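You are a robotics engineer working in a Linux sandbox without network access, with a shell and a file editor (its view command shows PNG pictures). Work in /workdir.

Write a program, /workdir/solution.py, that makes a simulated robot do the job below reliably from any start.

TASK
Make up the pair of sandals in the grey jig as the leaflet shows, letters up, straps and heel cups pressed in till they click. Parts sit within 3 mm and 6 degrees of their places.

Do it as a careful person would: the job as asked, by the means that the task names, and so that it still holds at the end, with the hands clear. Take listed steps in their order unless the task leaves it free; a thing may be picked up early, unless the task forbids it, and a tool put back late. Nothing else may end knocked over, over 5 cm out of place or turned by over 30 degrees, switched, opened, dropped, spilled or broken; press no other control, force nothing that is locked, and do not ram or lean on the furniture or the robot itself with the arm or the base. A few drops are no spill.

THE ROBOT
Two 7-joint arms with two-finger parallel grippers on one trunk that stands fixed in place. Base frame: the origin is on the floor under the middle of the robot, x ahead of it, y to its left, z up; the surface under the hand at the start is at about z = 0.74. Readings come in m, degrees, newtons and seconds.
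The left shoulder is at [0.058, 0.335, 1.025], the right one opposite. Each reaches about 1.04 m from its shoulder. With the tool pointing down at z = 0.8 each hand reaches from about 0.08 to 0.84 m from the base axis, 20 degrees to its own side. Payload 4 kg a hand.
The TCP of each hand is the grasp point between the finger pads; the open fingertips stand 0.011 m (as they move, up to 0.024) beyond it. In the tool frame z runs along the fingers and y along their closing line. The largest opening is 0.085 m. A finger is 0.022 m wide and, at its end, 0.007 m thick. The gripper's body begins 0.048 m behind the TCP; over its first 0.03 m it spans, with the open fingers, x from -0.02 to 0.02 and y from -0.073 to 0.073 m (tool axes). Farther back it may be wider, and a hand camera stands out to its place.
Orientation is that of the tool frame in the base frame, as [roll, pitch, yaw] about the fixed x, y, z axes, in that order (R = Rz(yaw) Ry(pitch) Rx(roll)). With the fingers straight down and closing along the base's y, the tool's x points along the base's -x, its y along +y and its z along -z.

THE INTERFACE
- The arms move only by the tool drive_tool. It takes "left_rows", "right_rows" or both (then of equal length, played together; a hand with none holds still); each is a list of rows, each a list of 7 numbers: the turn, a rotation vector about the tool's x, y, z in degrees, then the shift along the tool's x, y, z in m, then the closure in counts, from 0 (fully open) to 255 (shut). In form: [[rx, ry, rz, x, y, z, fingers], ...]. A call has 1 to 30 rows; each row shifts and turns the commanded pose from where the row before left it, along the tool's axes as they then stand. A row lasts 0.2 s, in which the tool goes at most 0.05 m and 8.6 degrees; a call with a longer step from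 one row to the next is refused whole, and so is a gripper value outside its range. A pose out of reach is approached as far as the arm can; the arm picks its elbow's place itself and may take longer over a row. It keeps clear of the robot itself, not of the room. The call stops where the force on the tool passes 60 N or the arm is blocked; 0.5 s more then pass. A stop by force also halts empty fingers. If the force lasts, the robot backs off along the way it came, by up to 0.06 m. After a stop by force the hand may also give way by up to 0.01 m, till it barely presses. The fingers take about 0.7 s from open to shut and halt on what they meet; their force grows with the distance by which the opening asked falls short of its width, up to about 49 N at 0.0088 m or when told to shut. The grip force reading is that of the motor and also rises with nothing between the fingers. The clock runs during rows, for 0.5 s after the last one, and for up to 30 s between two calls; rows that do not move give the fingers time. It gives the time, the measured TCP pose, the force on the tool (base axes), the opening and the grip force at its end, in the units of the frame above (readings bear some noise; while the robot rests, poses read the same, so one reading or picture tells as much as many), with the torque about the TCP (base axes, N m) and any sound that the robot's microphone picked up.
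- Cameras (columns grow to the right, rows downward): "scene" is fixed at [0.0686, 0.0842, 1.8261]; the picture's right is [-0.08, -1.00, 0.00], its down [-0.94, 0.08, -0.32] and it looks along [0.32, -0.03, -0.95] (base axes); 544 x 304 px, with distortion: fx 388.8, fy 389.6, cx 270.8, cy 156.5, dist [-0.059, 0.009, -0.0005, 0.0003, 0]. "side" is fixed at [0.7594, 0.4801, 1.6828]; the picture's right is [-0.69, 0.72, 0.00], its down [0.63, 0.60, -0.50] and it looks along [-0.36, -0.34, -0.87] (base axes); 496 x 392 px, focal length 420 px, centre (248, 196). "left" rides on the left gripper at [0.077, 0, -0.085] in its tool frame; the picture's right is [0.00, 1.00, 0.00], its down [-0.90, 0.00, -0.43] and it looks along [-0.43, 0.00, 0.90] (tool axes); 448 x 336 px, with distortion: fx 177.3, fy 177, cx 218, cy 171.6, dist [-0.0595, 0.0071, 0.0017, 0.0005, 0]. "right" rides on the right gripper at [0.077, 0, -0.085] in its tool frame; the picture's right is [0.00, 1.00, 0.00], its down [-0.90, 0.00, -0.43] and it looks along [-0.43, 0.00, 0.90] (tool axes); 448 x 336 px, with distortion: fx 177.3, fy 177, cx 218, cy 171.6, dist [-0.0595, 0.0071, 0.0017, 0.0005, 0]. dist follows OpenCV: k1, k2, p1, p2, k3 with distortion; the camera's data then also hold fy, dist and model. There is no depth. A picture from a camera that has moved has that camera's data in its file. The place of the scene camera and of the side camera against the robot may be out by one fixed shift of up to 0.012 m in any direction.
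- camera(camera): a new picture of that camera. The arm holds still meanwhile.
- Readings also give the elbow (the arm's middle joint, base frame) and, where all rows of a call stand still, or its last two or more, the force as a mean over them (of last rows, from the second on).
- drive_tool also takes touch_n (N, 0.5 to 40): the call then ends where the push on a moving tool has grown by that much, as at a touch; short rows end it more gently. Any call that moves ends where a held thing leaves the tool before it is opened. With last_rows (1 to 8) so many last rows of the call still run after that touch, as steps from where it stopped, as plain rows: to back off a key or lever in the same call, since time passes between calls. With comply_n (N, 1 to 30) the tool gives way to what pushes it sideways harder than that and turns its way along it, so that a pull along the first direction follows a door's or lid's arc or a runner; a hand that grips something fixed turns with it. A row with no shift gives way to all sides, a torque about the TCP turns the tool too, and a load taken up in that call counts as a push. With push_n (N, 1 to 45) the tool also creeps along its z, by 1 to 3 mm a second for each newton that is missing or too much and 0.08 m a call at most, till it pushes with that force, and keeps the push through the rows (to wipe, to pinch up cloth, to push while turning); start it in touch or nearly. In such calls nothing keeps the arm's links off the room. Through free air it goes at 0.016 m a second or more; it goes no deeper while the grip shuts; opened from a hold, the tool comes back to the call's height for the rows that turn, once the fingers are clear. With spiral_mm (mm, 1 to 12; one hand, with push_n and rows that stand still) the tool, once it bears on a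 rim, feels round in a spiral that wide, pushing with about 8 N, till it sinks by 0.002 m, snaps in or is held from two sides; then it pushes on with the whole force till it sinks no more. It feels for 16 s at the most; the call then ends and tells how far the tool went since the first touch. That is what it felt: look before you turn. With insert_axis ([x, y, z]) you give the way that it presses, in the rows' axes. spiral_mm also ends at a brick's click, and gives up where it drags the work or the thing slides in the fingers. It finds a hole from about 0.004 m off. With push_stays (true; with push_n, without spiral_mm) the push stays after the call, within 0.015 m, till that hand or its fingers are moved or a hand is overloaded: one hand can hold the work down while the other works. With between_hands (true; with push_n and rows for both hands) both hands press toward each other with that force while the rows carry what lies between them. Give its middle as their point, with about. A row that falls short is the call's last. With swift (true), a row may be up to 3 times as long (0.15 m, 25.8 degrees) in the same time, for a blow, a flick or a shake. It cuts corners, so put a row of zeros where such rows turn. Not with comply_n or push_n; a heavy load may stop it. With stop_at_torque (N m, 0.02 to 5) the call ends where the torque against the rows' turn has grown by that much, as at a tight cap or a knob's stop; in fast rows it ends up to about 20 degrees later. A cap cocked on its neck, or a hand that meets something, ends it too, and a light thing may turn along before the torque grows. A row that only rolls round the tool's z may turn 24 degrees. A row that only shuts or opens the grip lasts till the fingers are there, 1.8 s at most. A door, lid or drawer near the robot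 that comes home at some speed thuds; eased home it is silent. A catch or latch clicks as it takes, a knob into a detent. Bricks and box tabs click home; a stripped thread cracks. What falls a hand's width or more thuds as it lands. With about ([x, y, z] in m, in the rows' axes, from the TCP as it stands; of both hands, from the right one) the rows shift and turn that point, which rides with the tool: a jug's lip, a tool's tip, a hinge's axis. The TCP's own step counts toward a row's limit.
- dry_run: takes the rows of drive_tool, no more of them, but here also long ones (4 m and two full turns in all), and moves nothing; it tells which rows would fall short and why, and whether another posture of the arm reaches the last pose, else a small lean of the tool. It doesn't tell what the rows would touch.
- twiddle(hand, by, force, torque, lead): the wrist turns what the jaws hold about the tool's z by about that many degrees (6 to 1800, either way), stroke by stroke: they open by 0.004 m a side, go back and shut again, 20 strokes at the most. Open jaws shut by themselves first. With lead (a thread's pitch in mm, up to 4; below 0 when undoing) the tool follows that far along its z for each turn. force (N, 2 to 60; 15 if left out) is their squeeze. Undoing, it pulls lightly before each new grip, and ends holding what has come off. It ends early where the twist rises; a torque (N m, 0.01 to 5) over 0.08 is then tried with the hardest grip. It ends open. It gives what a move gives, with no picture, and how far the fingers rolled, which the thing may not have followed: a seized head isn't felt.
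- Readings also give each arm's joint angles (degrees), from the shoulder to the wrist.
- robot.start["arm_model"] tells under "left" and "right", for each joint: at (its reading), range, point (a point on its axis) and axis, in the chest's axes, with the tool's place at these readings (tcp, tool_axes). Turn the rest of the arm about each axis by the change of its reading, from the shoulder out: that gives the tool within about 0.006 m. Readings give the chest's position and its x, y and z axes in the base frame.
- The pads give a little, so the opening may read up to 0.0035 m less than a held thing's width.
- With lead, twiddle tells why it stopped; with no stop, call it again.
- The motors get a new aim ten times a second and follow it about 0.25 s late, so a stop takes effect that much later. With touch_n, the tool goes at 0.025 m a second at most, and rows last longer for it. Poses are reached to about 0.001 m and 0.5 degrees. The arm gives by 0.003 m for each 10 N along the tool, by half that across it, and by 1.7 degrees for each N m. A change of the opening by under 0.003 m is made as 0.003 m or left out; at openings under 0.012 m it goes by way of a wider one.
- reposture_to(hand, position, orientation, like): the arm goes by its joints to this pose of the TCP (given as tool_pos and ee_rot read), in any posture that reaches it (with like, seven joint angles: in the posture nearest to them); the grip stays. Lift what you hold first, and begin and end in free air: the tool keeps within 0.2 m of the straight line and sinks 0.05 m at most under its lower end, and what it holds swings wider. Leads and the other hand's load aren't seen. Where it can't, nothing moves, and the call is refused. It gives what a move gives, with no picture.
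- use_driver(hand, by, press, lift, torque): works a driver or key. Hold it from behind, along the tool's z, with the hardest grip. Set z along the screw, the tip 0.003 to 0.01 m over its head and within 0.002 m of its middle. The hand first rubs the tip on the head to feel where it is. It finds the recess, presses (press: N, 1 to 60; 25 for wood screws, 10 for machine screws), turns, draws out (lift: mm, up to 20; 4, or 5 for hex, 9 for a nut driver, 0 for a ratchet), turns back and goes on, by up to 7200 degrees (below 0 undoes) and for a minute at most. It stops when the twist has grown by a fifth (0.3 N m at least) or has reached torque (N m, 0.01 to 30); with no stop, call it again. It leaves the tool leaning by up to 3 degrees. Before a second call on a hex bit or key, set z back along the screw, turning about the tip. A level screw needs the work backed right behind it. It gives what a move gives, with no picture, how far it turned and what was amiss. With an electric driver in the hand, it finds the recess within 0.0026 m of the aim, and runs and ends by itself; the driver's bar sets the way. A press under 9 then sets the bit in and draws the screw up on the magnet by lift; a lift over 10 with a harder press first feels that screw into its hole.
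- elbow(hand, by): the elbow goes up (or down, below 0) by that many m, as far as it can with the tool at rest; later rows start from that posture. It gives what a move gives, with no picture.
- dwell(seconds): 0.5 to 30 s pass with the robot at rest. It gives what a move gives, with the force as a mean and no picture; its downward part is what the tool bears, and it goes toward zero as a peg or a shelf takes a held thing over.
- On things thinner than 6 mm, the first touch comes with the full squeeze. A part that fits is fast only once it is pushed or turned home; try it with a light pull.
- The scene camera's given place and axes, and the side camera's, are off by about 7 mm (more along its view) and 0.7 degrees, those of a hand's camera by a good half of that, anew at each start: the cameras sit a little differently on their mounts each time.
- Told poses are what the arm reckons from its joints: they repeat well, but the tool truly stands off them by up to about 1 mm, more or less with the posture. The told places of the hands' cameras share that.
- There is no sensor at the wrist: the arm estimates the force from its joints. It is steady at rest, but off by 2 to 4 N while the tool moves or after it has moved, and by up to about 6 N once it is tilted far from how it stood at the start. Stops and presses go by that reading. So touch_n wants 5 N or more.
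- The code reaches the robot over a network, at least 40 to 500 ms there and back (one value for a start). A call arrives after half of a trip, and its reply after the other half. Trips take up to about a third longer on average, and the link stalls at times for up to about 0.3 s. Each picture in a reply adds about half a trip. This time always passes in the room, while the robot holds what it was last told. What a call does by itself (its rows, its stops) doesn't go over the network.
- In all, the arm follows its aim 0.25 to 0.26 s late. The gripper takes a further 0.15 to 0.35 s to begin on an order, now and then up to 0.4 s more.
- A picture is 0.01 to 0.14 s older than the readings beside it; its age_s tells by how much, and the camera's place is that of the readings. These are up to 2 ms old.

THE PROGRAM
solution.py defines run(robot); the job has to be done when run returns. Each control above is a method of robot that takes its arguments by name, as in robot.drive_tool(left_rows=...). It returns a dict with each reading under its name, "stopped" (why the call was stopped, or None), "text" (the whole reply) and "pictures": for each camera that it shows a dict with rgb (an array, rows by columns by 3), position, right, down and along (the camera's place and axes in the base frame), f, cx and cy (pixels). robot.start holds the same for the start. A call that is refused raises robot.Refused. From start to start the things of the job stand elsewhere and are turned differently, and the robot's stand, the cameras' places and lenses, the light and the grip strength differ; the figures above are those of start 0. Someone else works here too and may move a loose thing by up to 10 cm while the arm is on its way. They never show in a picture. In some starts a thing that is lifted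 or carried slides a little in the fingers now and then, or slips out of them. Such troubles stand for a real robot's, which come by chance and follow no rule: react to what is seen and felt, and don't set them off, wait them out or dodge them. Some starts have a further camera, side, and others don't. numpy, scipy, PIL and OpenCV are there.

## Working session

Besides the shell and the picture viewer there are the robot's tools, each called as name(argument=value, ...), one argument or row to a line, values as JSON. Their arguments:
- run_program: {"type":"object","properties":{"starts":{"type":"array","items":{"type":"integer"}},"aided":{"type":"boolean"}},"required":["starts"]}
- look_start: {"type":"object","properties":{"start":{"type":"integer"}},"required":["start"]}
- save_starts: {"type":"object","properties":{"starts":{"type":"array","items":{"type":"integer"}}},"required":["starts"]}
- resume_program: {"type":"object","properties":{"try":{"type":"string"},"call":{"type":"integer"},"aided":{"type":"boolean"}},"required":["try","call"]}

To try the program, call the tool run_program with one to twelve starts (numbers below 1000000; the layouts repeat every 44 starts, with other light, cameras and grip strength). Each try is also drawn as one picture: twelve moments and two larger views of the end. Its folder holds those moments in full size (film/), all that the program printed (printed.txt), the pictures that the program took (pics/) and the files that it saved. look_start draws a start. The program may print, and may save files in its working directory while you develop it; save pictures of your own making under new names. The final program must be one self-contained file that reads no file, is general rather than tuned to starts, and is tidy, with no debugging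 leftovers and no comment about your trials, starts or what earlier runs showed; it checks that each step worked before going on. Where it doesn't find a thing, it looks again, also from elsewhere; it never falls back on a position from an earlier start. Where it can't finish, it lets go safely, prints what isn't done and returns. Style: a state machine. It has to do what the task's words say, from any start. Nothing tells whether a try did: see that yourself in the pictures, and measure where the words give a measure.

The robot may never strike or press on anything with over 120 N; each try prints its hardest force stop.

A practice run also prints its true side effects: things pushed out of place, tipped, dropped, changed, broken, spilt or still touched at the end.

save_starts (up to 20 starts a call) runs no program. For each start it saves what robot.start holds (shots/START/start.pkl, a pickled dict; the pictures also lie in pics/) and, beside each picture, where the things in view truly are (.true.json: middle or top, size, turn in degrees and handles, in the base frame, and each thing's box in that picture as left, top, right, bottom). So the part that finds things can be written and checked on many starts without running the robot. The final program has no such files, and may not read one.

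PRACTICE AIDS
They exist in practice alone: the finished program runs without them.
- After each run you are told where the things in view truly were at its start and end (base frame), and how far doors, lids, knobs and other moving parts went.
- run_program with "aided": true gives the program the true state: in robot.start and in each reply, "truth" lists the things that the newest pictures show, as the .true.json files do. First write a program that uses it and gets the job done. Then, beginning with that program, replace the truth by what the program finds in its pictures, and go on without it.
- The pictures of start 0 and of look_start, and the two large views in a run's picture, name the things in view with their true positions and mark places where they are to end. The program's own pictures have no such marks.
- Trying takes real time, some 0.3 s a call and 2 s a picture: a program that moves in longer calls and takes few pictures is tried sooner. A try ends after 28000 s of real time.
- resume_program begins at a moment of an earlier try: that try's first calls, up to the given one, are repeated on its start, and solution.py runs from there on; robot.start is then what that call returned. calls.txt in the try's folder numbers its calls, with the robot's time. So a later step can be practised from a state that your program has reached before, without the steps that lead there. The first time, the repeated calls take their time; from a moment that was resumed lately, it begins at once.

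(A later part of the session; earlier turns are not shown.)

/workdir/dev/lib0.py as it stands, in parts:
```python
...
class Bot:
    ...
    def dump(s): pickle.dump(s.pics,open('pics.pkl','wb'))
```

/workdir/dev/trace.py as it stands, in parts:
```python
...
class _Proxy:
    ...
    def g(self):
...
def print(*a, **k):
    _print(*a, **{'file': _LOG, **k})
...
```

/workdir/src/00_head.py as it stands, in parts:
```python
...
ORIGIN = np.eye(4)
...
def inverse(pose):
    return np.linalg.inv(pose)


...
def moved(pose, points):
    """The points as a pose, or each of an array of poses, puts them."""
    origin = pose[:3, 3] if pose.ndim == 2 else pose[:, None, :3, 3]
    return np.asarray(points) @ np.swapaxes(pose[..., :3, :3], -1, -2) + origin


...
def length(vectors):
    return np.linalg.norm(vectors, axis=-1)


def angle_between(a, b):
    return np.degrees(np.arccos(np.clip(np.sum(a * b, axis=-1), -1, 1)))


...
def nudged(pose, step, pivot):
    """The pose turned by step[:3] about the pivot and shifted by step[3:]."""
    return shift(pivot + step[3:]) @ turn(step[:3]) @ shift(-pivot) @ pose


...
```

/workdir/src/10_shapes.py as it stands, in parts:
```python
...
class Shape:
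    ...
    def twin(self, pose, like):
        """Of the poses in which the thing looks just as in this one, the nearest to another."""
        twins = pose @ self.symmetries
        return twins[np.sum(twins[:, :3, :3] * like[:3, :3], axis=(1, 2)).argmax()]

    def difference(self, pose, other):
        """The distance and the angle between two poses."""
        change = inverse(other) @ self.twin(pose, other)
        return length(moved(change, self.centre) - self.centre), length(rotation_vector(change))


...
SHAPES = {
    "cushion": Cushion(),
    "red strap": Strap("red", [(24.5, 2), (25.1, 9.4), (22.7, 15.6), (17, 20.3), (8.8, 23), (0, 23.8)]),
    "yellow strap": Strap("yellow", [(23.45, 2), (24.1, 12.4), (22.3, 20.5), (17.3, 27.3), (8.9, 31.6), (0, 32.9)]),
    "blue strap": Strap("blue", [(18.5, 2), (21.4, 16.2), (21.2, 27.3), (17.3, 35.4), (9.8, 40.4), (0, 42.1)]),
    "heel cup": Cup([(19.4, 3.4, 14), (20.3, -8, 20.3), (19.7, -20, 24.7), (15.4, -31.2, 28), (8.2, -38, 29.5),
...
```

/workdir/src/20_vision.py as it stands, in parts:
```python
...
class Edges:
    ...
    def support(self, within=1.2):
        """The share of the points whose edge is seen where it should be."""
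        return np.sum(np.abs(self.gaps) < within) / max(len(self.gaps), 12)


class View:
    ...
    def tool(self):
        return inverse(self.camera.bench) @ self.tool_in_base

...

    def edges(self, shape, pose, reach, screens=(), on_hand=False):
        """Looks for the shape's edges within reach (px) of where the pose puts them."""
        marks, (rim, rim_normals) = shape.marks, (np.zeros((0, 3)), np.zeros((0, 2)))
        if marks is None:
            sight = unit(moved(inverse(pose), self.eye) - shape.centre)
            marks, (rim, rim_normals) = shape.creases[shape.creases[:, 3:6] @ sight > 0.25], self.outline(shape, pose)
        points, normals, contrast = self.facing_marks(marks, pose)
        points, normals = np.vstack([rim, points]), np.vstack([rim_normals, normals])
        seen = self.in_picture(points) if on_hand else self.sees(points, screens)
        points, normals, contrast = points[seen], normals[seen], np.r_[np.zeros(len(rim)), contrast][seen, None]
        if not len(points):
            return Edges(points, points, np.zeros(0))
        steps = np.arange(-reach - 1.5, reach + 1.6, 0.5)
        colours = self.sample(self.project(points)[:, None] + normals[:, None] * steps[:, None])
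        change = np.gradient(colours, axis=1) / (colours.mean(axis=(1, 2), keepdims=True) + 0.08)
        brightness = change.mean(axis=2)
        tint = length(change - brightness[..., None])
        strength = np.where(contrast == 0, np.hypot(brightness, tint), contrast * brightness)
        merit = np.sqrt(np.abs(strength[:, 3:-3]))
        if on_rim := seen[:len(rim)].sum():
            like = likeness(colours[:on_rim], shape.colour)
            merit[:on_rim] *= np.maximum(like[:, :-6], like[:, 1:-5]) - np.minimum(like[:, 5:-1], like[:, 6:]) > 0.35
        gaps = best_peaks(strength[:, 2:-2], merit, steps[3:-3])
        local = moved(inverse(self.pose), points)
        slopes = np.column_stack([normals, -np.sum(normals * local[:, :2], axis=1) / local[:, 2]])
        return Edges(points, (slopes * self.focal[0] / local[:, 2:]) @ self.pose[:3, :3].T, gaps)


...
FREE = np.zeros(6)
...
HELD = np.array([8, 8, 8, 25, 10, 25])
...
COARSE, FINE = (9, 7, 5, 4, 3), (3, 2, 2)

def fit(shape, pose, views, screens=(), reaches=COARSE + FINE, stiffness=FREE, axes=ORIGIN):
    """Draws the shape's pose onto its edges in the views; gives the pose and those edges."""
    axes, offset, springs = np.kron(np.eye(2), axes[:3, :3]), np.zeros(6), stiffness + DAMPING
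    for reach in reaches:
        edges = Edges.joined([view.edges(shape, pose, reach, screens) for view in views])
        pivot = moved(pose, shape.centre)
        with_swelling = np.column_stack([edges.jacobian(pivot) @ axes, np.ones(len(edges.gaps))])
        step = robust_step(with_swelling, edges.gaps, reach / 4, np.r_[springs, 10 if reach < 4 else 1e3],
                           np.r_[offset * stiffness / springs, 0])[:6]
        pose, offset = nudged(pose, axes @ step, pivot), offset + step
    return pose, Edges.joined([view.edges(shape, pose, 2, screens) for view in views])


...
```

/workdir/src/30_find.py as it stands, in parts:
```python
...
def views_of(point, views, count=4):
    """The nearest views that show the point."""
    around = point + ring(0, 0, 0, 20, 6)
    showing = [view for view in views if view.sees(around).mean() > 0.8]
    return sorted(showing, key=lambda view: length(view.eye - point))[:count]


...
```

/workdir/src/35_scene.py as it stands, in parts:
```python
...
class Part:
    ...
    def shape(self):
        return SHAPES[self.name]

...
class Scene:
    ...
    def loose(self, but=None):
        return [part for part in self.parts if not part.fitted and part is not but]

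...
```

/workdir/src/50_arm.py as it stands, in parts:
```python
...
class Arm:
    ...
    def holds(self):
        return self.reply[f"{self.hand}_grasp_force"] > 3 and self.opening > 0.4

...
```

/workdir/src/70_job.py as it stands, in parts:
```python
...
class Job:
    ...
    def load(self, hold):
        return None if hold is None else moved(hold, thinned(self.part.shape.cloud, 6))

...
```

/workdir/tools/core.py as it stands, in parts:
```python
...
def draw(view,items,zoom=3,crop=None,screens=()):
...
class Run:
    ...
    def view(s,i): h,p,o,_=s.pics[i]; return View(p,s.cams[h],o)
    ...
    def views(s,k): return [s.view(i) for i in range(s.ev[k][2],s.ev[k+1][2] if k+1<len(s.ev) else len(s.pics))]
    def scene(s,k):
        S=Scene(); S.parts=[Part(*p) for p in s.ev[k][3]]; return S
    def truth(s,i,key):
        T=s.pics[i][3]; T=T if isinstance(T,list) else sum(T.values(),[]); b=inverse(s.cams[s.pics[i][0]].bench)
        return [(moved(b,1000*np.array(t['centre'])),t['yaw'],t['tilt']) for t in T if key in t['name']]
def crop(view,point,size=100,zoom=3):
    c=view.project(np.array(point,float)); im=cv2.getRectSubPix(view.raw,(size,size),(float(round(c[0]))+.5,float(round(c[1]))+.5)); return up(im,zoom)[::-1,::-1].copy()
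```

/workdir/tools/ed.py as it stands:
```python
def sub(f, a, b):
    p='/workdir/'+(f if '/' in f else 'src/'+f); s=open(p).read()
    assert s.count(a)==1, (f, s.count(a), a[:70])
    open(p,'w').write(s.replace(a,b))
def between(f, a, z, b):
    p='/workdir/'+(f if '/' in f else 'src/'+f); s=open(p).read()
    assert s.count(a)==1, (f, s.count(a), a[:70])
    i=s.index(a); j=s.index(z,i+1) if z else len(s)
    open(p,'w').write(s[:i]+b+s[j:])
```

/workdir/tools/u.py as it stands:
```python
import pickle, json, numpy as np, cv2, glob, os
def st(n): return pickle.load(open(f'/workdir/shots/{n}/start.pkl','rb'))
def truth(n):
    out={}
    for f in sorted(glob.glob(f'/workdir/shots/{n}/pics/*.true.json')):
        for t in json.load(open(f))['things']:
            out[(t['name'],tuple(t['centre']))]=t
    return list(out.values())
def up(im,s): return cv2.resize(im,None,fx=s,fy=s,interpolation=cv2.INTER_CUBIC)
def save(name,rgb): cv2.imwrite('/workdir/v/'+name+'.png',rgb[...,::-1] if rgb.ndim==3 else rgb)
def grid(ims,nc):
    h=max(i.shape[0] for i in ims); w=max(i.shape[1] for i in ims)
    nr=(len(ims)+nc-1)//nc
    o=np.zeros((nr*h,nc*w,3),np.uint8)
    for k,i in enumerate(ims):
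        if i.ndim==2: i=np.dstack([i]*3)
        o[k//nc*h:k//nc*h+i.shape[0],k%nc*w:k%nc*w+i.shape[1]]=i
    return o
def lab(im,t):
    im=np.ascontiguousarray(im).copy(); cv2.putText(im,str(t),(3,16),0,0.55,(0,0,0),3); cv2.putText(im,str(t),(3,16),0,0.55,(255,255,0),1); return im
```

```bash
cd /workdir; tools/L 024_start27 716 762 | grep -v "^CARRY\|^ALIGN\|^LOWER\|^APPROACH\|refit" | cut -c1-170; echo ----; tools/L 024_start15 630 655 | grep -v "^CARRY\|^ALIGN\|^LOWER\|^APPROACH\|refit" | cut -c1-170
```

```text
 #716 779s r dr18 [-126.1 -114.1 38.4] t35 h91 w0.0 g41 F[2. -0. -2.] j7 22 
 #717 785s r dr2 [-126. -114.4 39.2] t35 h91 w9.2 g0 F[1. 2. -1.] j7 22 
 #720 787s r dr6 [-215.5 -117.1 36.7] t35 h92 w9.2 g0 F[0. 1. -1.] j7 4 
 #723 788s r dr4 [-171.1 -66.2 53.5] t35 h91 w9.2 g0 F[-1. 1. 1.] j7 8 
 #726 790s r dr3 [-172.5 -66.9 53.4] t36 h92 w9.2 g0 F[-1. -2. 11.] j7 8 
 plan FIT yellow strap right c2.6 w7+12 d6.8 [-173.7 -48.5 25.7] t35 h92 > [-5.3 39.3 55.4] t55 h-178
PICK [yellow strap l] yellow strap [-150.4 -32.4 7.7] r[68.1 -70.5 68.6]
 #728 796s r dr2 [-172.4 -66.5 53.1] t35 h91 w9.6 g0 F[-0. 0. 9.] j7 8 
 #729 797s r dr1 [-172.2 -64.5 52.8] t35 h92 w9.6 g0 F[1. 1. 14.] j7 8 
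 #730 797s r dr7 {T10.0} [-174.1 -65.9 46.1] t35 h92 w9.6 g0 F[-1. 2. 2.] j7 8  1  TOUCH; the commanded pose now 
RELEASE [yellow strap l] yellow strap [-150.4 -32.4 7.7] r[68.1 -70.5 68.6]
 #731 799s r dr3 [-174.4 -82.5 70.7] t35 h92 w9.6 g0 F[-1. 2. -0.] j7 10 
INSPECT [yellow strap l] yellow strap [-150.4 -32.4 7.7] r[68.1 -70.5 68.6]
 #733 803s r dr17 [-210.6 4. 62.5] t0 h-0 w9.6 g0 F[-2. -0. -3.] j7 -89 
 #734 808s r dr2 [-210.7 3.9 62.4] t0 h-0 w10.0 g0 F[-2. -0. -3.] j7 -89 
 #737 811s r dr4 [-209.6 -86.5 62.7] t0 h0 w10.0 g0 F[-1. 3. -1.] j7 -88 
 #740 812s r dr4 [-160.3 -40.1 63. ] t0 h-0 w10.0 g0 F[0. -1. -1.] j7 -81 
CHOOSE [yellow strap l] 
 plan FIT yellow strap right c2.9 w9+12 d2.6 [-170.3 -46.3 27.1] t30 h-89 > [-6.8 40.2 54.3] t60 h2
 #743 818s r dr14 [-217.6 -24.8 89.4] t30 h-89 w10.4 g0 F[1. 2. -1.] j7 -158 
 #746 820s r dr5 [-127.2 -25.2 92.2] t30 h-89 w10.4 g0 F[-2. 3. -0.] j7 -145 
 #749 822s r dr4 [-167.9 -59.7 58.3] t31 h-89 w10.4 g0 F[3. 4. 7.] j7 -146 
CHOOSE [yellow strap l] 
 plan FIT yellow strap right c2.1 w54+12 d0.7 [-158.9 -14.9 22.7] t30 h-14 > [-1.4 62. 51.4] t60 h-0
 #752 826s r dr14 [-193.4 -54.9 82. ] t31 h-14 w10.4 g0 F[-0. 3. -2.] j7 -76 
 #755 828s r dr5 [-167.2 33.9 86.1] t30 h-15 w10.8 g0 F[0. 0. -3.] j7 -73 
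 #758 830s r dr4 [-143.4 -10.9 71.6] t31 h-14 w10.8 g0 F[-3. 9. 33.] j7 -68 
 #760 832s r dr3 [-141. -10.3 70.7] t30 h-14 w10.4 g0 F[-0. 3. -3.] j7 -68  3  the force on the tool passed stops so far: 1, the hardest at 62 N | 
CHOOSE [yellow strap l] 
 plan FIT yellow strap left c2.1 w54+12 d0.2 [-156.8 -13.7 22.9] t30 h-14 > [-2.3 62. 51.4] t60 h-0
 #762 841s r dr20 [-306.1 -598.4 304.7] t0 h-0 w11.2 g0 F[0. 2. -0.] j7 -21 stops so far: 1, the hardest at 62 N
----
 #631 832s l dr4 [47.3 240.6 41.8] t61 h-91 w85.3 g0 F[4. 2. -1.] j7 -44 
 #634 834s l dr3 [46.5 237.7 45.3] t55 h-91 w85.3 g0 F[2. 1. 1.] j7 -46 
 plan FIT yellow strap left c2.1 w53+12 d-0.0 [45.8 213. 28.8] t55 h-91 > [0.5 62.6 54.2] t35 h-180
PICK [yellow strap l] yellow strap [45.8 190.7 16.4] r[-70.5 -68.9 -69.9]
 #636 836s l dr4 [46.6 237.6 45.5] t55 h-91 w65.3 g0 F[2. 1. 1.] j7 -46 
 #637 838s l dr1 [46. 234.9 43.2] t55 h-91 w65.3 g0 F[3. 2. 0.] j7 -45 
 #638 839s l dr5 {T10.0} [46.3 223.1 35.4] t56 h-92 w65.3 g0 F[3. 3. 1.] j7 -45 
 #639 841s l dr5 {T10.0} [46.2 213.7 28.7] t55 h-91 w65.3 g0 F[3. 1. 1.] j7 -46 
 #640 843s l dr4 [46.6 212.9 29.1] t55 h-91 w52.5 g38 F[4. 0. -0.] j7 -46 
 #641 845s l dr4 [46.2 212.5 54. ] t55 h-91 w52.5 g38 F[4. 2. -0.] j7 -47 
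 hold sup 0.74 slid [0.1 0.9 0.1] rot [0.1 0.1 -0.1] -> [45.7 190.4 40.7] r[-70.5 -69. -69.7] err [-0.5 0.4 0.9]
 #644 850s l dr20 [-0.2 62.4 78.2] t35 h180 w52.5 g38 F[-1. 1. 1.] j7 10 
 hold sup 0.64 slid [0. 0. 0.] rot [0.2 0. -0.1] -> [12.5 62.1 56.7] r[0.1 0.3 179.8] err [-1.7 -0. 0.2]
 goal off [-0.2 -0.7 0.6] r[-0. -0. 0.2]
 #646 852s l dr1 [-0.6 61.7 76.6] t35 h180 w52.5 g38 F[-0. -0. 0.] j7 10 
 #647 852s l dr1 {T10.0} [0.3 60.2 74.8] t35 h-180 w52.5 g39 F[-1. 0. 1.] j7 8 
 #648 855s l dr7 {T10.0} [-0.5 61.6 56.4] t35 h-180 w52.5 g38 F[-2. 0. 3.] j7 10 
RELEASE [yellow strap l] yellow strap [12.5 62.1 56.7] r[0.1 0.3 179.8]
 #649 857s l dr6 [-0.3 61.2 54.5] t35 h-179 w65.3 g0 F[-0. 1. 1.] j7 10 
 #650 858s l dr3 [-17.7 61.7 79.4] t35 h-179 w65.3 g0 F[-1. 0. 0.] j7 9 
INSPECT [yellow strap l] yellow strap [12.4 61.9 34.2] r[-0. -0.3 -179.7]
 #652 865s l dr27 [-47. 106.8 97.5] t0 h0 w65.3 g0 F[0. 1. 0.] j7 -174 
 #653 867s l dr2 [-47.3 106.3 96.8] t0 h-0 w85.3 g0 F[-0. -0. -0.] j7 -175 
 #655 dry: left hand would fall short: row 2, 3 (row 2: joint 7 at its end (1 is at the shoulder); short by 0.074 m and 0.0 degrees; another posture of the arm reaches th
```

```bash
cd /workdir; cat > solution.py <<'EOF'
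import numpy as np
def run(robot):
    s=robot.start; print(s['left_joint angles'], s['left_elbow'], s['right_joint angles'], s['right_elbow'])
    if 'arm_model' in s: print([j['range'] for j in (s['arm_model']['left']['joints'] if 'joints' in s['arm_model']['left'] else [])])
    L=np.array([-105, 20, -80, 100, 20, 76, 35.])
    def t(p,o,like):
        try:
            r=robot.reposture_to(hand='left',position=p,orientation=o,like=list(map(float,like))); print(p,o,'ok',r['left_joint angles'],r['left_elbow'],r['time'],r['stopped']); return np.array(r['left_joint angles'])
        except robot.Refused as e: print(p,o,str(e)[:40])
    r=robot.elbow(hand='left',by=0.3); print(r['left_joint angles'],r['left_elbow'],r['time'],r['stopped'])
    t([.33,.54,1.04],[180,0,0],L)
    t([.45,.45,1.15],[180,0,0],L)
    t([.33,.54,1.04],[180,0,0],L)
EOF
python3 - <<'EOF'
import pickle,glob
s=pickle.load(open(sorted(glob.glob('/workdir/shots/*/start.pkl'))[0],'rb')); m=s['arm_model']['left']; print(m if len(str(m))<1500 else str(m)[:1500])
EOF
grep -h " re0 " runs/024_*/log.txt | awk '{print $3, $NF}' | sort | uniq -c | awk '{printf "%s:%s x%s  ", $2,$3,$1}'
```

```text
{'at': [-18.04, 23.16, -41.04, 89.59, 15.65, 73.04, 154.72], 'range': [[-175.0, 175.0], [-126.0, 126.0], [-175.0, 175.0], [2.0, 145.0], [-175.0, 175.0], [-117.0, 117.0], [-175.0, 175.0]], 'point': [[0.06, 0.33, -0.1284], [0.0583, 0.3351, 0.0], [0.135, 0.3668, 0.1934], [0.2115, 0.3866, 0.3885], [0.3897, 0.2957, 0.3297], [0.4813, 0.2522, 0.2989], [0.4815, 0.252, 0.1315]], 'axis': [[0.0, 0.0, -1.0], [-0.3096, 0.9509, 0.0], [0.374, 0.1218, 0.9194], [0.3404, 0.9041, -0.2582], [0.8653, -0.4087, -0.2901], [0.427, 0.9042, -0.0001], [0.0014, -0.0008, -1.0]], 'slides': [False, False, False, False, False, False, False], 'tcp': [0.4817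, 0.2519, -0.0106], 'tool_axes': [[-1.0, -0.0001, -0.0014], [-0.0001, 1.0, -0.0008], [0.0014, -0.0008, -1.0]]}
l:20 x59  l:21 x52  l:22 x9  l:23 x1  l:N x2  r:20 x71  r:21 x36  r:22 x9  r:23 x2  r:N x3  
```

resume_program(
  try="024_start15",
  call=680,
)

```text
start 15: the program ran to its end; ended at 911 s after 4 calls; force stops 0; side effects: none; picture: runs/025_start15/film.png
truly, at the start (base frame, m): left sandal outsole middle [0.685, 0.1, 0.77], turned 0.0 degrees; left sandal midsole middle [0.676, 0.212, 0.763], turned -2.0 degrees; left sandal footbed middle [0.678, 0.301, 0.764], turned 1.0 degrees; orange heel cushion middle [0.677, 0.364, 0.745], turned -175.0 degrees; right sandal outsole middle [0.685, -0.28, 0.77], turned 0.0 degrees; right sandal midsole middle [0.685, -0.382, 0.763], turned 0.0 degrees; right sandal footbed middle [0.683, -0.47, 0.763], turned 0.0 degrees; orange heel cushion middle [0.482, -0.196, 0.745], turned 32.0 degrees; red strap middle [0.461, -0.029, 0.747], turned 144.0 degrees; yellow strap middle [0.595, 0.378, 0.747], turned 16.0 degrees; blue strap middle [0.523, 0.188, 0.775], turned -90.0 degrees; green heel cup middle [0.523, 0.255, 0.768], turned -90.0 degrees; red strap middle [0.457, -0.126, 0.747], turned -165.0 degrees; yellow strap middle [0.523, -0.321, 0.77], turned -90.0 degrees; blue strap middle [0.523, -0.372, 0.775], turned -90.0 degrees; green heel cup middle [0.523, -0.435, 0.768], turned -90.0 degrees
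truly, at the end (base frame, m): left sandal outsole middle [0.636, -0.027, 0.762], turned 0.0 degrees; left sandal midsole middle [0.636, -0.027, 0.761], turned -1.0 degrees; left sandal footbed middle [0.636, -0.027, 0.768], turned -1.0 degrees; orange heel cushion middle [0.573, -0.026, 0.769], turned 147.0 degrees; right sandal outsole middle [0.635, -0.152, 0.762], turned 0.0 degrees; right sandal midsole middle [0.636, -0.152, 0.761], turned 0.0 degrees; right sandal footbed middle [0.636, -0.153, 0.768], turned 0.0 degrees; orange heel cushion middle [0.572, -0.152, 0.769], turned 19.0 degrees; red strap middle [0.682, -0.028, 0.776], turned 180.0 degrees; yellow strap middle [0.649, -0.027, 0.782], turned 180.0 degrees; blue strap middle [0.523, 0.188, 0.775], turned -90.0 degrees; green heel cup middle [0.523, 0.255, 0.768], turned -90.0 degrees; red strap middle [0.681, -0.152, 0.776], turned 180.0 degrees; yellow strap middle [0.523, -0.321, 0.77], turned -90.0 degrees; blue strap middle [0.523, -0.372, 0.775], turned -90.0 degrees; green heel cup middle [0.523, -0.435, 0.768], turned -90.0 degrees
[24.3, 42.1, 111.5, 103.0, 141.1, -94.1, -89.5] [0.3271, 0.2249, 1.3333] [-93.7, 16.0, -69.8, 100.2, 15.7, 74.7, 20.5] [0.0433, -0.439, 1.431]
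[]
[25.9, 11.5, 76.4, 103.0, 168.3, -74.6, -126.4] [0.1449, 0.3, 1.436] 893.8 None
[0.33, 0.54, 1.04] [180, 0, 0] it found no way there; nothing moved
[0.45, 0.45, 1.15] [180, 0, 0] ok [-59.2, 25.8, -71.2, 70.9, 24.9, 99.4, -6.1] [0.1431, 0.488, 1.406] 908.5 None
[0.33, 0.54, 1.04] [180, 0, 0] ok [-93.3, 16.3, -69.7, 100.2, 16.0, 74.9, 20.1] [0.0439, 0.441, 1.4299] 911.0 None
```

```bash
cd /workdir; tools/L 024_start15 620 631 | grep -v "^CARRY\|^ALIGN\|^LOWER\|^APPROACH\|refit" | cut -c1-200; grep -h "dry:" runs/024_*/log.txt | sed -E 's/.*\(row [0-9]+: //; s/\(1 is.*//; s/; short.*//' | sort | uniq -c; grep -c "left the tool" runs/024_*/log.txt | tr '\n' ' '; tools/P <<'EOF'
r=Run('024_start17')
ks=[k for k,e in enumerate(r.ev) if e[0]=='survey']; k=ks[0]; V=r.views(k)+r.views(k-2); S=r.scene(k); p=[p for p in S.loose() if p.name=='heel cup'][0]
ims=[draw(v,[(p.shape,p.pose)],5,400) for v in views_of(p.centre,V,2)]
r=Run('024_start28')
ks=[k for k,e in enumerate(r.ev) if e[0]=='survey']; k=ks[0]; V=r.views(k); S=r.scene(k); p=[p for p in S.loose() if p.name=='cushion'][0]
ims+=[crop(v,p.centre,100,4) for v in views_of(p.centre,V,2)]
save('a',np.hstack(ims))
EOF
```

```text
 #621 822s l dr4 [36.1 199.3 74.8] t0 h-0 w85.3 g0 F[0. 1. 0.] j7 -170 
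CHOOSE [yellow strap l] 
 plan FIT yellow strap left c2.1 w51+12 d-0.0 [47.3 214.3 27.7] t61 h-91 > [1.4 62. 55.5] t30 h-180
 #623 dry: left hand would fall short: row 2, 3, 4, 5, 6, 7 (row 2: joint 7 at its end (1 is at the shoulder); short by 0.008 m and 26.0 degrees; another posture of the arm reaches the last pose)
 #625 827s l dr17 [3.3 278.2 56.5] t61 h-91 w85.3 g0 F[4. 2. 1.] j7 -35 
 #628 830s l dr5 [93.1 276.4 42.4] t61 h-91 w85.3 g0 F[5. 2. 1.] j7 -54 
 #631 832s l dr4 [47.3 240.6 41.8] t61 h-91 w85.3 g0 F[4. 2. -1.] j7 -44 
      1 joint 2, 7 at its end 
      1 joint 4 at its end 
      7 joint 5, 7 at its end 
     14 joint 7 at its end 
     12 the arm would meet the robot's body
runs/024_start12/log.txt:0 runs/024_start14/log.txt:0 runs/024_start15/log.txt:0 runs/024_start17/log.txt:1 runs/024_start2/log.txt:0 runs/024_start22/log.txt:0 runs/024_start24/log.txt:0 runs/024_start27/log.txt:3 runs/024_start28/log.txt:0 runs/024_start32/log.txt:1 runs/024_start39/log.txt:0 runs/024_start43/log.txt:0 
```

View /workdir/v/a.png

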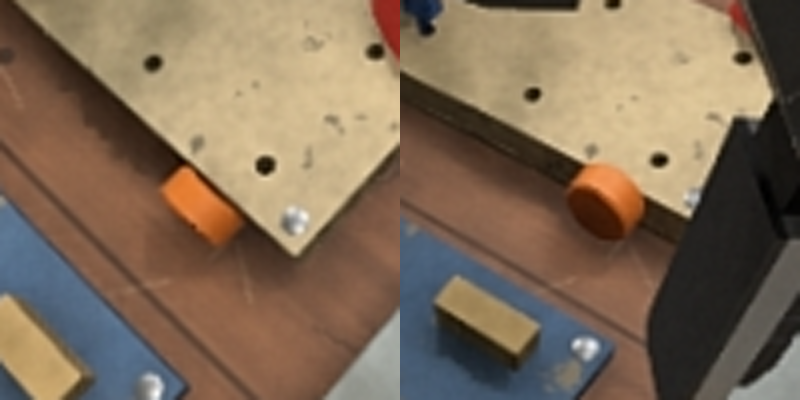

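```bash
cd /workdir; for r in 024_start17 024_start32 014_start39 012_start39 012_start40 012_start1 012_start28; do grep -B3 -A7 "left the tool" runs/$r/log.txt | grep -v " pic \|^INSPECT" | sed -E 's/ +/ /g; s/stopped in//; s/the commanded.*//' | cut -c1-135 | grep "left the tool\|^RELEASE" | head -6; done; echo; grep -h "hold sup" runs/024_*/log.txt | sed 's/[][]/ /g' | awk '{s=sqrt($5*$5+$6*$6+$7*$7); r=sqrt($9*$9+$10*$10+$11*$11); if(s>2.5||r>5||$3<0.45) print}' | sed -E 's/ +/ /g' | cut -c1-140; grep -n -B12 "j7 -170" runs/024_start15/log.txt | grep "dr[0-9]" | head -3 | cut -c1-120;  grep " l dr" runs/024_start15/log.txt | awk '{for(i=1;i<=NF;i++){if($i=="j7")j=$(i+1); if($i~/^h-?[0-9]+$/)h=substr($i,2)} d=(j-h+60+720+180)%360-180; if((d>100||d<-100)&&!f){print p; print; f=1} p=$0}' | cut -c1-120
```

```text
 #955 1132s r dr4 [-112.2 -353.4 70.2] t1 h89 w32.4 g2 F[ 2. 0. -1.] j7 17  row 4 (right hand): the held thing left the tool; 
RELEASE [heel cup of the right sandal] heel cup [-112.7 -364.5 21.9] r[ 0.4 0.4 -90.2]
 #164 232s l dr8 [ 42.6 126.6 57.6] t0 h-6 w34.7 g2 F[ 1. -0. -2.] j7 -41  row 6 (left hand): the held thing left the tool; 
RELEASE [midsole of the left sandal] left midsole [ 49.5 292.7 45. ] r[0.4 0.1 0.5]
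 #264 327s l dr10 [ 46.6 185. 57.7] t0 h-5 w0.0 g18 F[-1. -0. 1.] j7 -40  row 7 (left hand): the held thing left the tool; 
RELEASE [footbed of the left sandal] left footbed [ 50.2 394.1 45.1] r[-0.3 0. -0. ]
 #627 675s r dr2 [ 79.8 -191.1 35.1] t0 h4 w44.2 g14 F[-2. 0. 1.] j7 -27  row 2 (right hand): the held thing left the tool; 
RELEASE [outsole of the right sandal] right outsole [ 51.9 -191.4 20.3] r[ 0.4 0.1 -0.5]
 #169 209s l dr6 [ 16.3 221.4 78.8] t11 h-1 w79.9 g0 F[ 0. -1. 2.] j7 -36  row 4 (left hand): the held thing left the tool; 

 hold sup 0.61 slid -1.4 -0.3 3.3 rot 0.1 13.3 -0. -> -178.1 408.4 27.3 r 1.7 -10.3 2.5 err -1.2 -0.7 -3.8 
 hold sup 0.86 slid 1.5 0.4 -3.5 rot 0.1 -14.2 -0. -> -60.8 60.6 44.8 r -0.2 14.4 -29.9 err 1.6 -0.4 -1.3 
 hold sup 0.33 slid -0.3 0.5 -0.2 rot 0.2 0.2 0.3 -> -112.8 -365.8 46.5 r 0.1 -0.1 -90.3 err 0. -1.4 -0.3 
 hold sup 0.44 slid -0.2 0. -0.1 rot -0. 0.1 -0. -> -153.1 -105.7 29.6 r -2.5 -1.5 -3.7 err 0.4 1.5 0.8 
 hold sup 0.40 slid -0.1 0.1 -0.1 rot -0. 0. -0. -> -62.5 -61.9 44.1 r 0.2 -0.3 -15. err 0.9 0.4 0.3 
 hold sup 0.72 slid -0.1 -0.1 -0.9 rot -0.5 -13.8 0.2 -> 15.2 62.7 59.1 r 21.3 0.4 -177.9 err -3. 0.4 0.3 
 hold sup 0.39 slid -0.2 0. -0.1 rot -0. 0.1 0. -> -63.8 -60.4 43.5 r 0. -0.1 105.1 err 0.9 0.2 -0.1 
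 hold sup 0.25 slid 0.1 0.1 0.2 rot -0.1 0.2 -0. -> 12.3 62.3 55.4 r 0. 0. -0.2 err 2.5 0.1 -0.9 
 hold sup 0.55 slid 2.9 0.2 4.6 rot 0.1 -2.3 -0.3 -> -17.6 61.1 51.1 r -0. 2.4 0. err 2.2 -1.1 1.3 
 hold sup 0.41 slid -0.1 -0. -0.2 rot 0.1 -0. -0.1 -> -44.7 62.1 56.4 r -0.1 -0.1 -0.1 err 1.2 -0.1 -0.2 
 hold sup 0.79 slid 1. -0.1 0.1 rot 0.1 -6.5 0.2 -> 14.3 61.1 56.7 r 10. -0.2 179.4 err 0. -1.8 3.4 
 hold sup 0.50 slid 0.5 0.2 4.9 rot 0. 14.2 0. -> -63.6 61.5 36.5 r -7. -12.8 59.4 err 2.5 -0.2 -5. 
 hold sup 0.50 slid -0.5 -0.3 -5.4 rot -0.1 -14. 0. -> -62.5 62.2 47.1 r 7.2 12.7 59.7 err 1.6 0.5 0.6 
 hold sup 0.33 slid 0. -0. 0. rot -0. -0. 0. -> -62.9 60.9 42.2 r -0.3 -0.1 60.1 err 2.2 0.3 0.6 
 hold sup 0.64 slid 4.8 0.2 -1.9 rot 0. -14.9 0.2 -> 11.1 63.1 52.5 r 22.7 0.2 -178.5 err -6.7 -1. -1. 
 hold sup 0.62 slid -1.2 0.2 4.2 rot -0. 13.4 0. -> -63.5 -64.9 36.7 r -5.5 -20.2 178.5 err 0. -1.3 -3.1 
686-     #608 805s l dr1  [ 45.6 214.   46.3] t49 h-89 w51.3 g37 F[ 2.  2. -0.] j7 -48  
688-     #609 806s l dr1 {'touch_n': 10.0} [ 45.6 213.5  44.6] t49 h-89 w51.6 g37 F[ 3.  2. -0.] j7 -49  
689-     #610 807s l dr4 {'touch_n': 10.0} [ 45.6 210.6  39.1] t49 h-89 w51.3 g37 F[ 2. -0.  8.] j7 -48  
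     #288 390s l dr20  [-305.1  630.9  298.4] t0 h0 w0.0 g31 F[-0. -1.  0.] j7 24  
     #370 488s l dr14  [-11.8 490.8  70.2] t3 h-77 w0.0 g31 F[-0. -0. -1.] j7 49  
```

```bash
cd /workdir; cat > tools/h2.py <<'EOF'
from core import *
# real slides (truth in the tool frame) and errors of the in-hand fit
def tilt(p): return angle_between(p[:3,2],Z)
rows=[]
for d in sorted(sum((glob.glob('/workdir/runs/'+t+'_*') for t in sys.argv[1:]),[])):
    r=Run(os.path.basename(d)); prev=None
    for e in r.ev:
        if e[0]=='pick': prev=None
        if e[0]!='hold' or not r.pics[e[2]][3]: continue
        name,before,_=e[3][0]; s=SHAPES[name]; v=r.view(e[2]); c=moved(v.tool@e[4],s.centre)
        T=r.truth(e[2],name.split()[-1] if 'strap' not in name else name)
        if not T: continue
        T=min(T,key=lambda t:length(t[0]-c)); loc=moved(inverse(v.tool),T[0]); f=(lambda a:min(a,180-a)) if name=='cushion' else (lambda a:a)
        err=moved(e[4],s.centre)-loc; terr=f(tilt(v.tool@e[4]))-f(T[2]); keep=f(tilt(v.tool@before))-f(T[2])
        real=np.zeros(3) if prev is None else loc-prev; prev=loc
        rows.append((name.split()[-1],err,terr))
        if length(real)>2.2 or length(err)>3.3 or abs(terr)>6.5: print(os.path.basename(d),e[1],name,'real',real.round(1),'err',err.round(1),'tilt err %.0f (kept %.0f)'%(terr,keep))
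for k in sorted({r[0] for r in rows}):
    E=np.array([r[1] for r in rows if r[0]==k]); t=np.array([r[2] for r in rows if r[0]==k]); print(k,len(E),'mean',E.mean(0),'sd',E.std(0),'tilt rms %.1f'%np.sqrt((t**2).mean()))
EOF
cd tools; python3 h2.py 014 024
```

```text
014_start1 466 red strap real [-0.2  2.4 -0.5] err [ 0.2 -1.5  0.9] tilt err -0 (kept 0)
014_start12 165 red strap real [-0.1 -1.5  2.6] err [ 1.2  0.9 -0.3] tilt err -2 (kept -5)
014_start4 684 red strap real [2.8 1.2 0.5] err [-0.2 -0.2 -1.4] tilt err -1 (kept -1)
014_start4 824 yellow strap real [-1.9  1.6  1.7] err [ 2.2 -0.3 -1.6] tilt err -1 (kept -1)
014_start43 493 cushion real [ 0.  -0.7  0.6] err [-1.7  0.   4.2] tilt err 12 (kept -2)
014_start43 495 cushion real [-0.4 -0.4 -0.3] err [-1.2  0.4  4.5] tilt err -12 (kept -12)
024_start12 68 left outsole real [1.5 2.  1.5] err [ 0.1 -1.1  2. ] tilt err -1 (kept -2)
024_start14 358 cushion real [0. 0. 0.] err [-0.5  0.2  4. ] tilt err 10 (kept 3)
024_start15 490 red strap real [-1.3  2.5  3.2] err [ 2.6 -0.7 -2.9] tilt err -3 (kept -3)
024_start15 587 yellow strap real [-0.6 -1.4  1. ] err [ 1.4  0.4 -2.6] tilt err 12 (kept -2)
024_start15 589 yellow strap real [ 0.7 -0.4  0.3] err [ 0.8  0.9 -2.9] tilt err -14 (kept -14)
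024_start15 594 yellow strap real [-0.4  0.2 -0.1] err [ 1.2  0.6 -2.8] tilt err -15 (kept -15)
024_start15 599 yellow strap real [ 0.8 -0.  -0.8] err [ 0.4  0.6 -2. ] tilt err -16 (kept -16)
024_start15 607 yellow strap real [ 0.1 -0.1  0.1] err [ 0.3  0.7 -2.2] tilt err -16 (kept -16)
024_start17 711 yellow strap real [-1.4 -1.4  1.1] err [ 2.6 -0.1 -0.7] tilt err -1 (kept -1)
024_start17 808 blue strap real [ 0.8 -2.   6.2] err [ 2.2  1.1 -1.4] tilt err 2 (kept 0)
024_start22 603 yellow strap real [ 1.  -1.2 -1.6] err [0.7 0.9 0.3] tilt err -1 (kept -1)
024_start24 743 blue strap real [-2.3 -0.2  0.5] err [ 1.5 -0.4  0.8] tilt err -2 (kept -2)
024_start27 691 red strap real [-3.5 -2.1  3.6] err [ 3.   0.6 -2.8] tilt err -1 (kept -4)
024_start27 795 yellow strap real [-0.6 -1.1  0.4] err [ 3.   1.8 -1.6] tilt err -1 (kept -7)
024_start27 797 yellow strap real [ 0.5 -0.2 -0.1] err [ 2.4  2.2 -1.6] tilt err -1 (kept -1)
024_start28 155 right outsole real [-1.2 -1.2  2.2] err [ 2.1  0.2 -1.6] tilt err 1 (kept -1)
024_start28 407 cushion real [-0.4  0.1  0.4] err [2.6 0.2 5. ] tilt err 11 (kept -3)
024_start39 583 yellow strap real [1.8 2.4 3. ] err [ 4.6 -1.1 -4.9] tilt err 11 (kept -3)
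024_start39 585 yellow strap real [-0.8  0.5  0.3] err [ 5.5 -1.6 -5.2] tilt err -17 (kept -17)
024_start43 500 cushion real [ 0.9 -0.4  0.5] err [-0.7  0.4  3.3] tilt err 11 (kept -2)
024_start43 502 cushion real [-0.3  0.5 -0.6] err [-0.4 -0.2  3.9] tilt err -12 (kept -12)
024_start43 710 yellow strap real [-1.1  1.5  1.6] err [ 1.2 -0.8 -1.5] tilt err -1 (kept -1)
cup 55 mean [0.47 0.12 0.38] sd [0.85 0.66 0.65] tilt rms 0.8
cushion 163 mean [0.18 0.36 0.9 ] sd [0.94 0.52 1.04] tilt rms 3.4
footbed 87 mean [0.67 0.17 0.02] sd [0.72 0.62 0.62] tilt rms 0.4
midsole 84 mean [ 0.78  0.12 -0.02] sd [0.7  0.61 0.62] tilt rms 0.4
outsole 80 mean [0.74 0.09 0.44] sd [0.69 0.69 0.88] tilt rms 0.5
strap 268 mean [ 0.81  0.02 -0.24] sd [0.89 0.7  0.91] tilt rms 2.4
```

```bash
cd /workdir; tools/P <<'EOF'
rows=[[],[]]
for tag,call in (('024_start15',587),('024_start39',583),('024_start28',407),('024_start43',500),('024_start17',808)):
    r=Run(tag); e=[e for e in r.ev if e[0]=='hold' and e[1]==call][0]; name,before,_=e[3][0]; s=SHAPES[name]; v=r.view(e[2]); z=5 if name=='cushion' else 3
    for row,h in zip(rows,(before,e[4])): row.append(draw(v,[(s,v.tool@h)],z,330))
    print(tag,[round(v.edges(s,v.tool@h,2).support(),2) for h in (before,e[4])])
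save('a',np.vstack([np.hstack(r) for r in rows]))
EOF
```

```text
024_start15 [np.float64(0.49), np.float64(0.72)]
024_start39 [np.float64(0.38), np.float64(0.64)]
024_start28 [np.float64(0.31), np.float64(0.5)]
024_start43 [np.float64(0.41), np.float64(0.62)]
024_start17 [np.float64(0.14), np.float64(0.55)]
```

View /workdir/v/a.png

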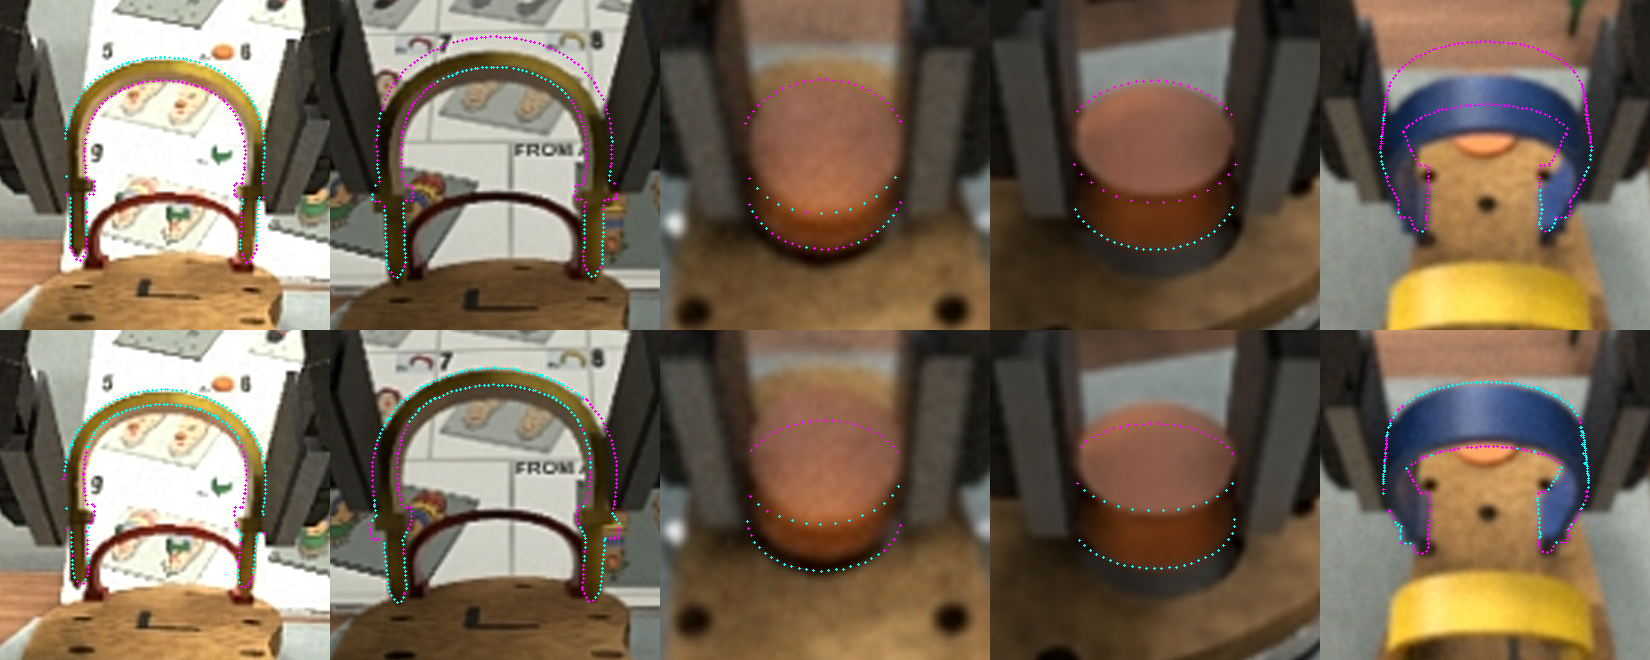

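```bash
cd /workdir/tools; nproc; python3 - <<'EOF'
from ed import *
sub('20_vision.py','''    def edges(self, shape, pose, reach, screens=(), on_hand=False):
        """Looks for the shape's edges within reach (px) of where the pose puts them."""''','''    def edges(self, shape, pose, reach, screens=(), off_colour=0.0, on_hand=False):
        """Looks for the shape's edges within reach (px) of where the pose puts them; off_colour is
        what an edge counts for at which the shape's colour does not end."""''')
sub('20_vision.py',"""            merit[:on_rim] *= np.maximum(like[:, :-6], like[:, 1:-5]) - np.minimum(like[:, 5:-1], like[:, 6:]) > 0.35
""","""            fading = np.maximum(like[:, :-6], like[:, 1:-5]) - np.minimum(like[:, 5:-1], like[:, 6:])
            merit[:on_rim] *= np.where(fading > 0.35, 1, off_colour)
""")
sub('20_vision.py',"stiffness=FREE, axes=ORIGIN):","stiffness=FREE, axes=ORIGIN, off_colour=0.0):")
sub('20_vision.py',"view.edges(shape, pose, reach, screens) for","view.edges(shape, pose, reach, screens, off_colour) for")
sub('20_vision.py',"view.edges(shape, pose, 2, screens) for","view.edges(shape, pose, 2, screens, off_colour) for")
EOF
cat > h3.py <<'EOF'
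from core import *
import multiprocessing as mp
# in-hand fit: false slides, and recovery of made-up slides. reference = hold at pick where the truth says it stayed
def tilt(p): return angle_between(p[:3,2],Z)
F='/workdir/dev/holds.pkl'
if not os.path.exists(F):
    C=[]
    for d in sorted(glob.glob('/workdir/runs/014_*')+glob.glob('/workdir/runs/024_*')):
        r=Run(os.path.basename(d)); n=0
        for e in r.ev:
            if e[0]=='pick': n=0
            if e[0]!='hold': continue
            name,before,_=e[3][0]; s=SHAPES[name]; v=r.view(e[2]); n+=1
            if n==1: ref=before
            c=moved(v.tool@ref,s.centre); T=r.truth(e[2],name.split()[-1] if 'strap' not in name else name)
            if not T or n!=2: continue
            T=min(T,key=lambda t:length(t[0]-c)); f=(lambda a:min(a,180-a)) if name=='cushion' else (lambda a:a)
            if length(T[0]-c)<3.2 and abs(f(tilt(v.tool@ref))-f(T[2]))<3.5: C.append((os.path.basename(d),e[1],name,ref,v))
    pickle.dump(C,open(F,'wb'))
C=pickle.load(open(F,'rb'))
def one(i):
    tag,call,name,ref,v=C[i]; s=SHAPES[name]; g=np.random.default_rng(i); c=moved(ref,s.centre)*(1,0,1) if not isinstance(s,Sole) else Z*15; out=[]
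    lead=(0,0,s.vertices[:,2].min())
    for k in range(3):
        a=g.uniform(0,6.28); d=g.uniform(2,8)*np.array([np.cos(a),0,np.sin(a)])
        h=FIT(s,ref if k==0 else nudged(ref,np.r_[0,g.uniform(-10,10)*(0.5 if isinstance(s,Sole) else 1),0,d],c),v)
        o=inverse(ref)@s.twin(h,ref); out.append((length(moved(o,lead)[:2]),tilt(o)))
    return out
def test(f,label):
    global FIT; FIT=f
    with mp.Pool() as p: R=np.array(p.map(one,range(len(C))))
    N=np.array([c[2].split()[-1][-4:] for c in C]); print(label)
    for k in sorted(set(N)):
        r=R[N==k]; bad=(r[...,0]>1.8)|(r[...,1]>7); print('  %s n%d still: bad %d rms %.2f | slid: bad %d/%d med %.2f'%(k,len(r),bad[:,0].sum(),np.sqrt((r[:,0,0]**2).mean()),bad[:,1:].sum(),2*len(r),np.median(r[:,1:,0])))
    return R
if __name__=='__main__': test(fit_hold,'now')
EOF
cat > _h4.py <<'EOF'
from h3 import *
def mk(oc,margin,within,pen):
    def f(shape, hold, view):
        squash = inverse(hold) @ np.diag([1, view.opening / (view.opening + shape.give), 1, 1]) @ hold
        c=moved(hold,shape.centre) if not isinstance(shape,Sole) else Z*15
        slides = [ORIGIN] + [nudged(ORIGIN,np.array([0,pitch,0,x,0,z]),c) for x in (-5, 5) for z in (-5, 5) for pitch in (-8, 8)]
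        pose, edges = fit(shape, view.tool @ hold @ squash, [view], (), FINE, HELD, view.tool, oc)
        best = edges.support(within) + margin
        for slide in slides:
            if best < 0.85:
                other, edges = fit(shape, view.tool @ slide @ hold @ squash, [view], (), COARSE[1:] + FINE, np.array([20,.3,20,.5,10,.5]), view.tool, oc)
                d,a=shape.difference(other@inverse(squash),view.tool@hold)
                sc=edges.support(within)-pen*(d/10+a/15)
                if sc > best: pose, best = other, sc
        return inverse(view.tool) @ pose @ inverse(squash)
    return f
test(fit_hold,'now')
for a in ((0.6,0.05,0.8,0.05),(0.9,0.05,0.8,0.05)): test(mk(*a),a)
EOF
time OMP_NUM_THREADS=1 OPENBLAS_NUM_THREADS=1 python3 _h4.py
```

```text
2
now
  cup n25 still: bad 0 rms 0.28 | slid: bad 26/50 med 1.63
  hion n41 still: bad 3 rms 0.35 | slid: bad 57/82 med 1.77
  sole n76 still: bad 2 rms 0.23 | slid: bad 21/152 med 0.47
  tbed n38 still: bad 0 rms 0.20 | slid: bad 1/76 med 0.34
  trap n106 still: bad 1 rms 0.31 | slid: bad 58/212 med 0.99
(0.6, 0.05, 0.8, 0.05)
  cup n25 still: bad 0 rms 0.38 | slid: bad 1/50 med 0.50
  hion n41 still: bad 6 rms 1.95 | slid: bad 46/82 med 2.08
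  sole n76 still: bad 16 rms 2.55 | slid: bad 25/152 med 0.36
  tbed n38 still: bad 0 rms 0.20 | slid: bad 1/76 med 0.22
  trap n106 still: bad 1 rms 0.45 | slid: bad 23/212 med 0.54
(0.9, 0.05, 0.8, 0.05)
  cup n25 still: bad 0 rms 0.52 | slid: bad 1/50 med 0.48
  hion n41 still: bad 5 rms 1.79 | slid: bad 45/82 med 1.92
  sole n76 still: bad 16 rms 2.55 | slid: bad 25/152 med 0.36
  tbed n38 still: bad 0 rms 0.20 | slid: bad 1/76 med 0.22
  trap n106 still: bad 0 rms 0.44 | slid: bad 28/212 med 0.58
real	1m58.624s
user	3m43.764s
sys	0m2.181s
```

```bash
cd /workdir/tools; sed -i '/^test(fit_hold/,$d' _h4.py; cat > _h5.py <<'EOF'
from _h4 import *
f=mk(0.7,0.05,0.8,0.05); ims=[]
for key,n in (('outsole',4),('cushion',4)):
    k=0
    for tag,call,name,ref,v in C[::-1]:
        if key not in name or k>=n: continue
        s=SHAPES[name]; h=f(s,ref,v); o=inverse(ref)@s.twin(h,ref)
        if length(o[:2,3])>1.8 or tilt(o)>7:
            k+=1; q=np.diag([1, v.opening / (v.opening + s.give), 1, 1]); print(tag,call,v.opening,o[:3,3],tilt(o),[round(v.edges(s,v.tool@q@x,2,(),.7).support(.8),2) for x in (ref,h)])
            ims.append(np.vstack([draw(v,[(s,v.tool@q@x)],4 if key=='cushion' else 1,220 if key=='cushion' else 220) for x in (ref,h)]))
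save('a',np.hstack(ims))
EOF
python3 _h5.py
```

```text
014_start43 192 33.099999999999994 [-5.37 -0.28 -7.97] 3.177322630483617 [np.float64(0.39), np.float64(0.68)]
014_start43 144 33.5 [-6.07  0.54 -7.75] 2.899374994204325 [np.float64(0.45), np.float64(0.63)]
014_start4 274 34.0 [-5.62 -0.61 -1.58] 6.855773482042947 [np.float64(0.18), np.float64(0.58)]
014_start4 116 34.0 [-4.11 -0.36 -1.54] 6.8320555913365 [np.float64(0.47), np.float64(0.55)]
024_start43 500 22.0 [ 1.28  4.43 -5.11] 7.6877501625285465 [np.float64(0.68), np.float64(0.8)]
024_start27 592 22.4 [-3.82 -0.05 -5.48] 7.692522391774539 [np.float64(0.57), np.float64(0.74)]
024_start24 494 22.4 [-2.65 -2.6  -5.26] 6.9173165953968185 [np.float64(0.71), np.float64(0.82)]
024_start17 411 22.3 [-2.99 -5.19  3.33] 6.904037135231532 [np.float64(0.53), np.float64(0.84)]
```

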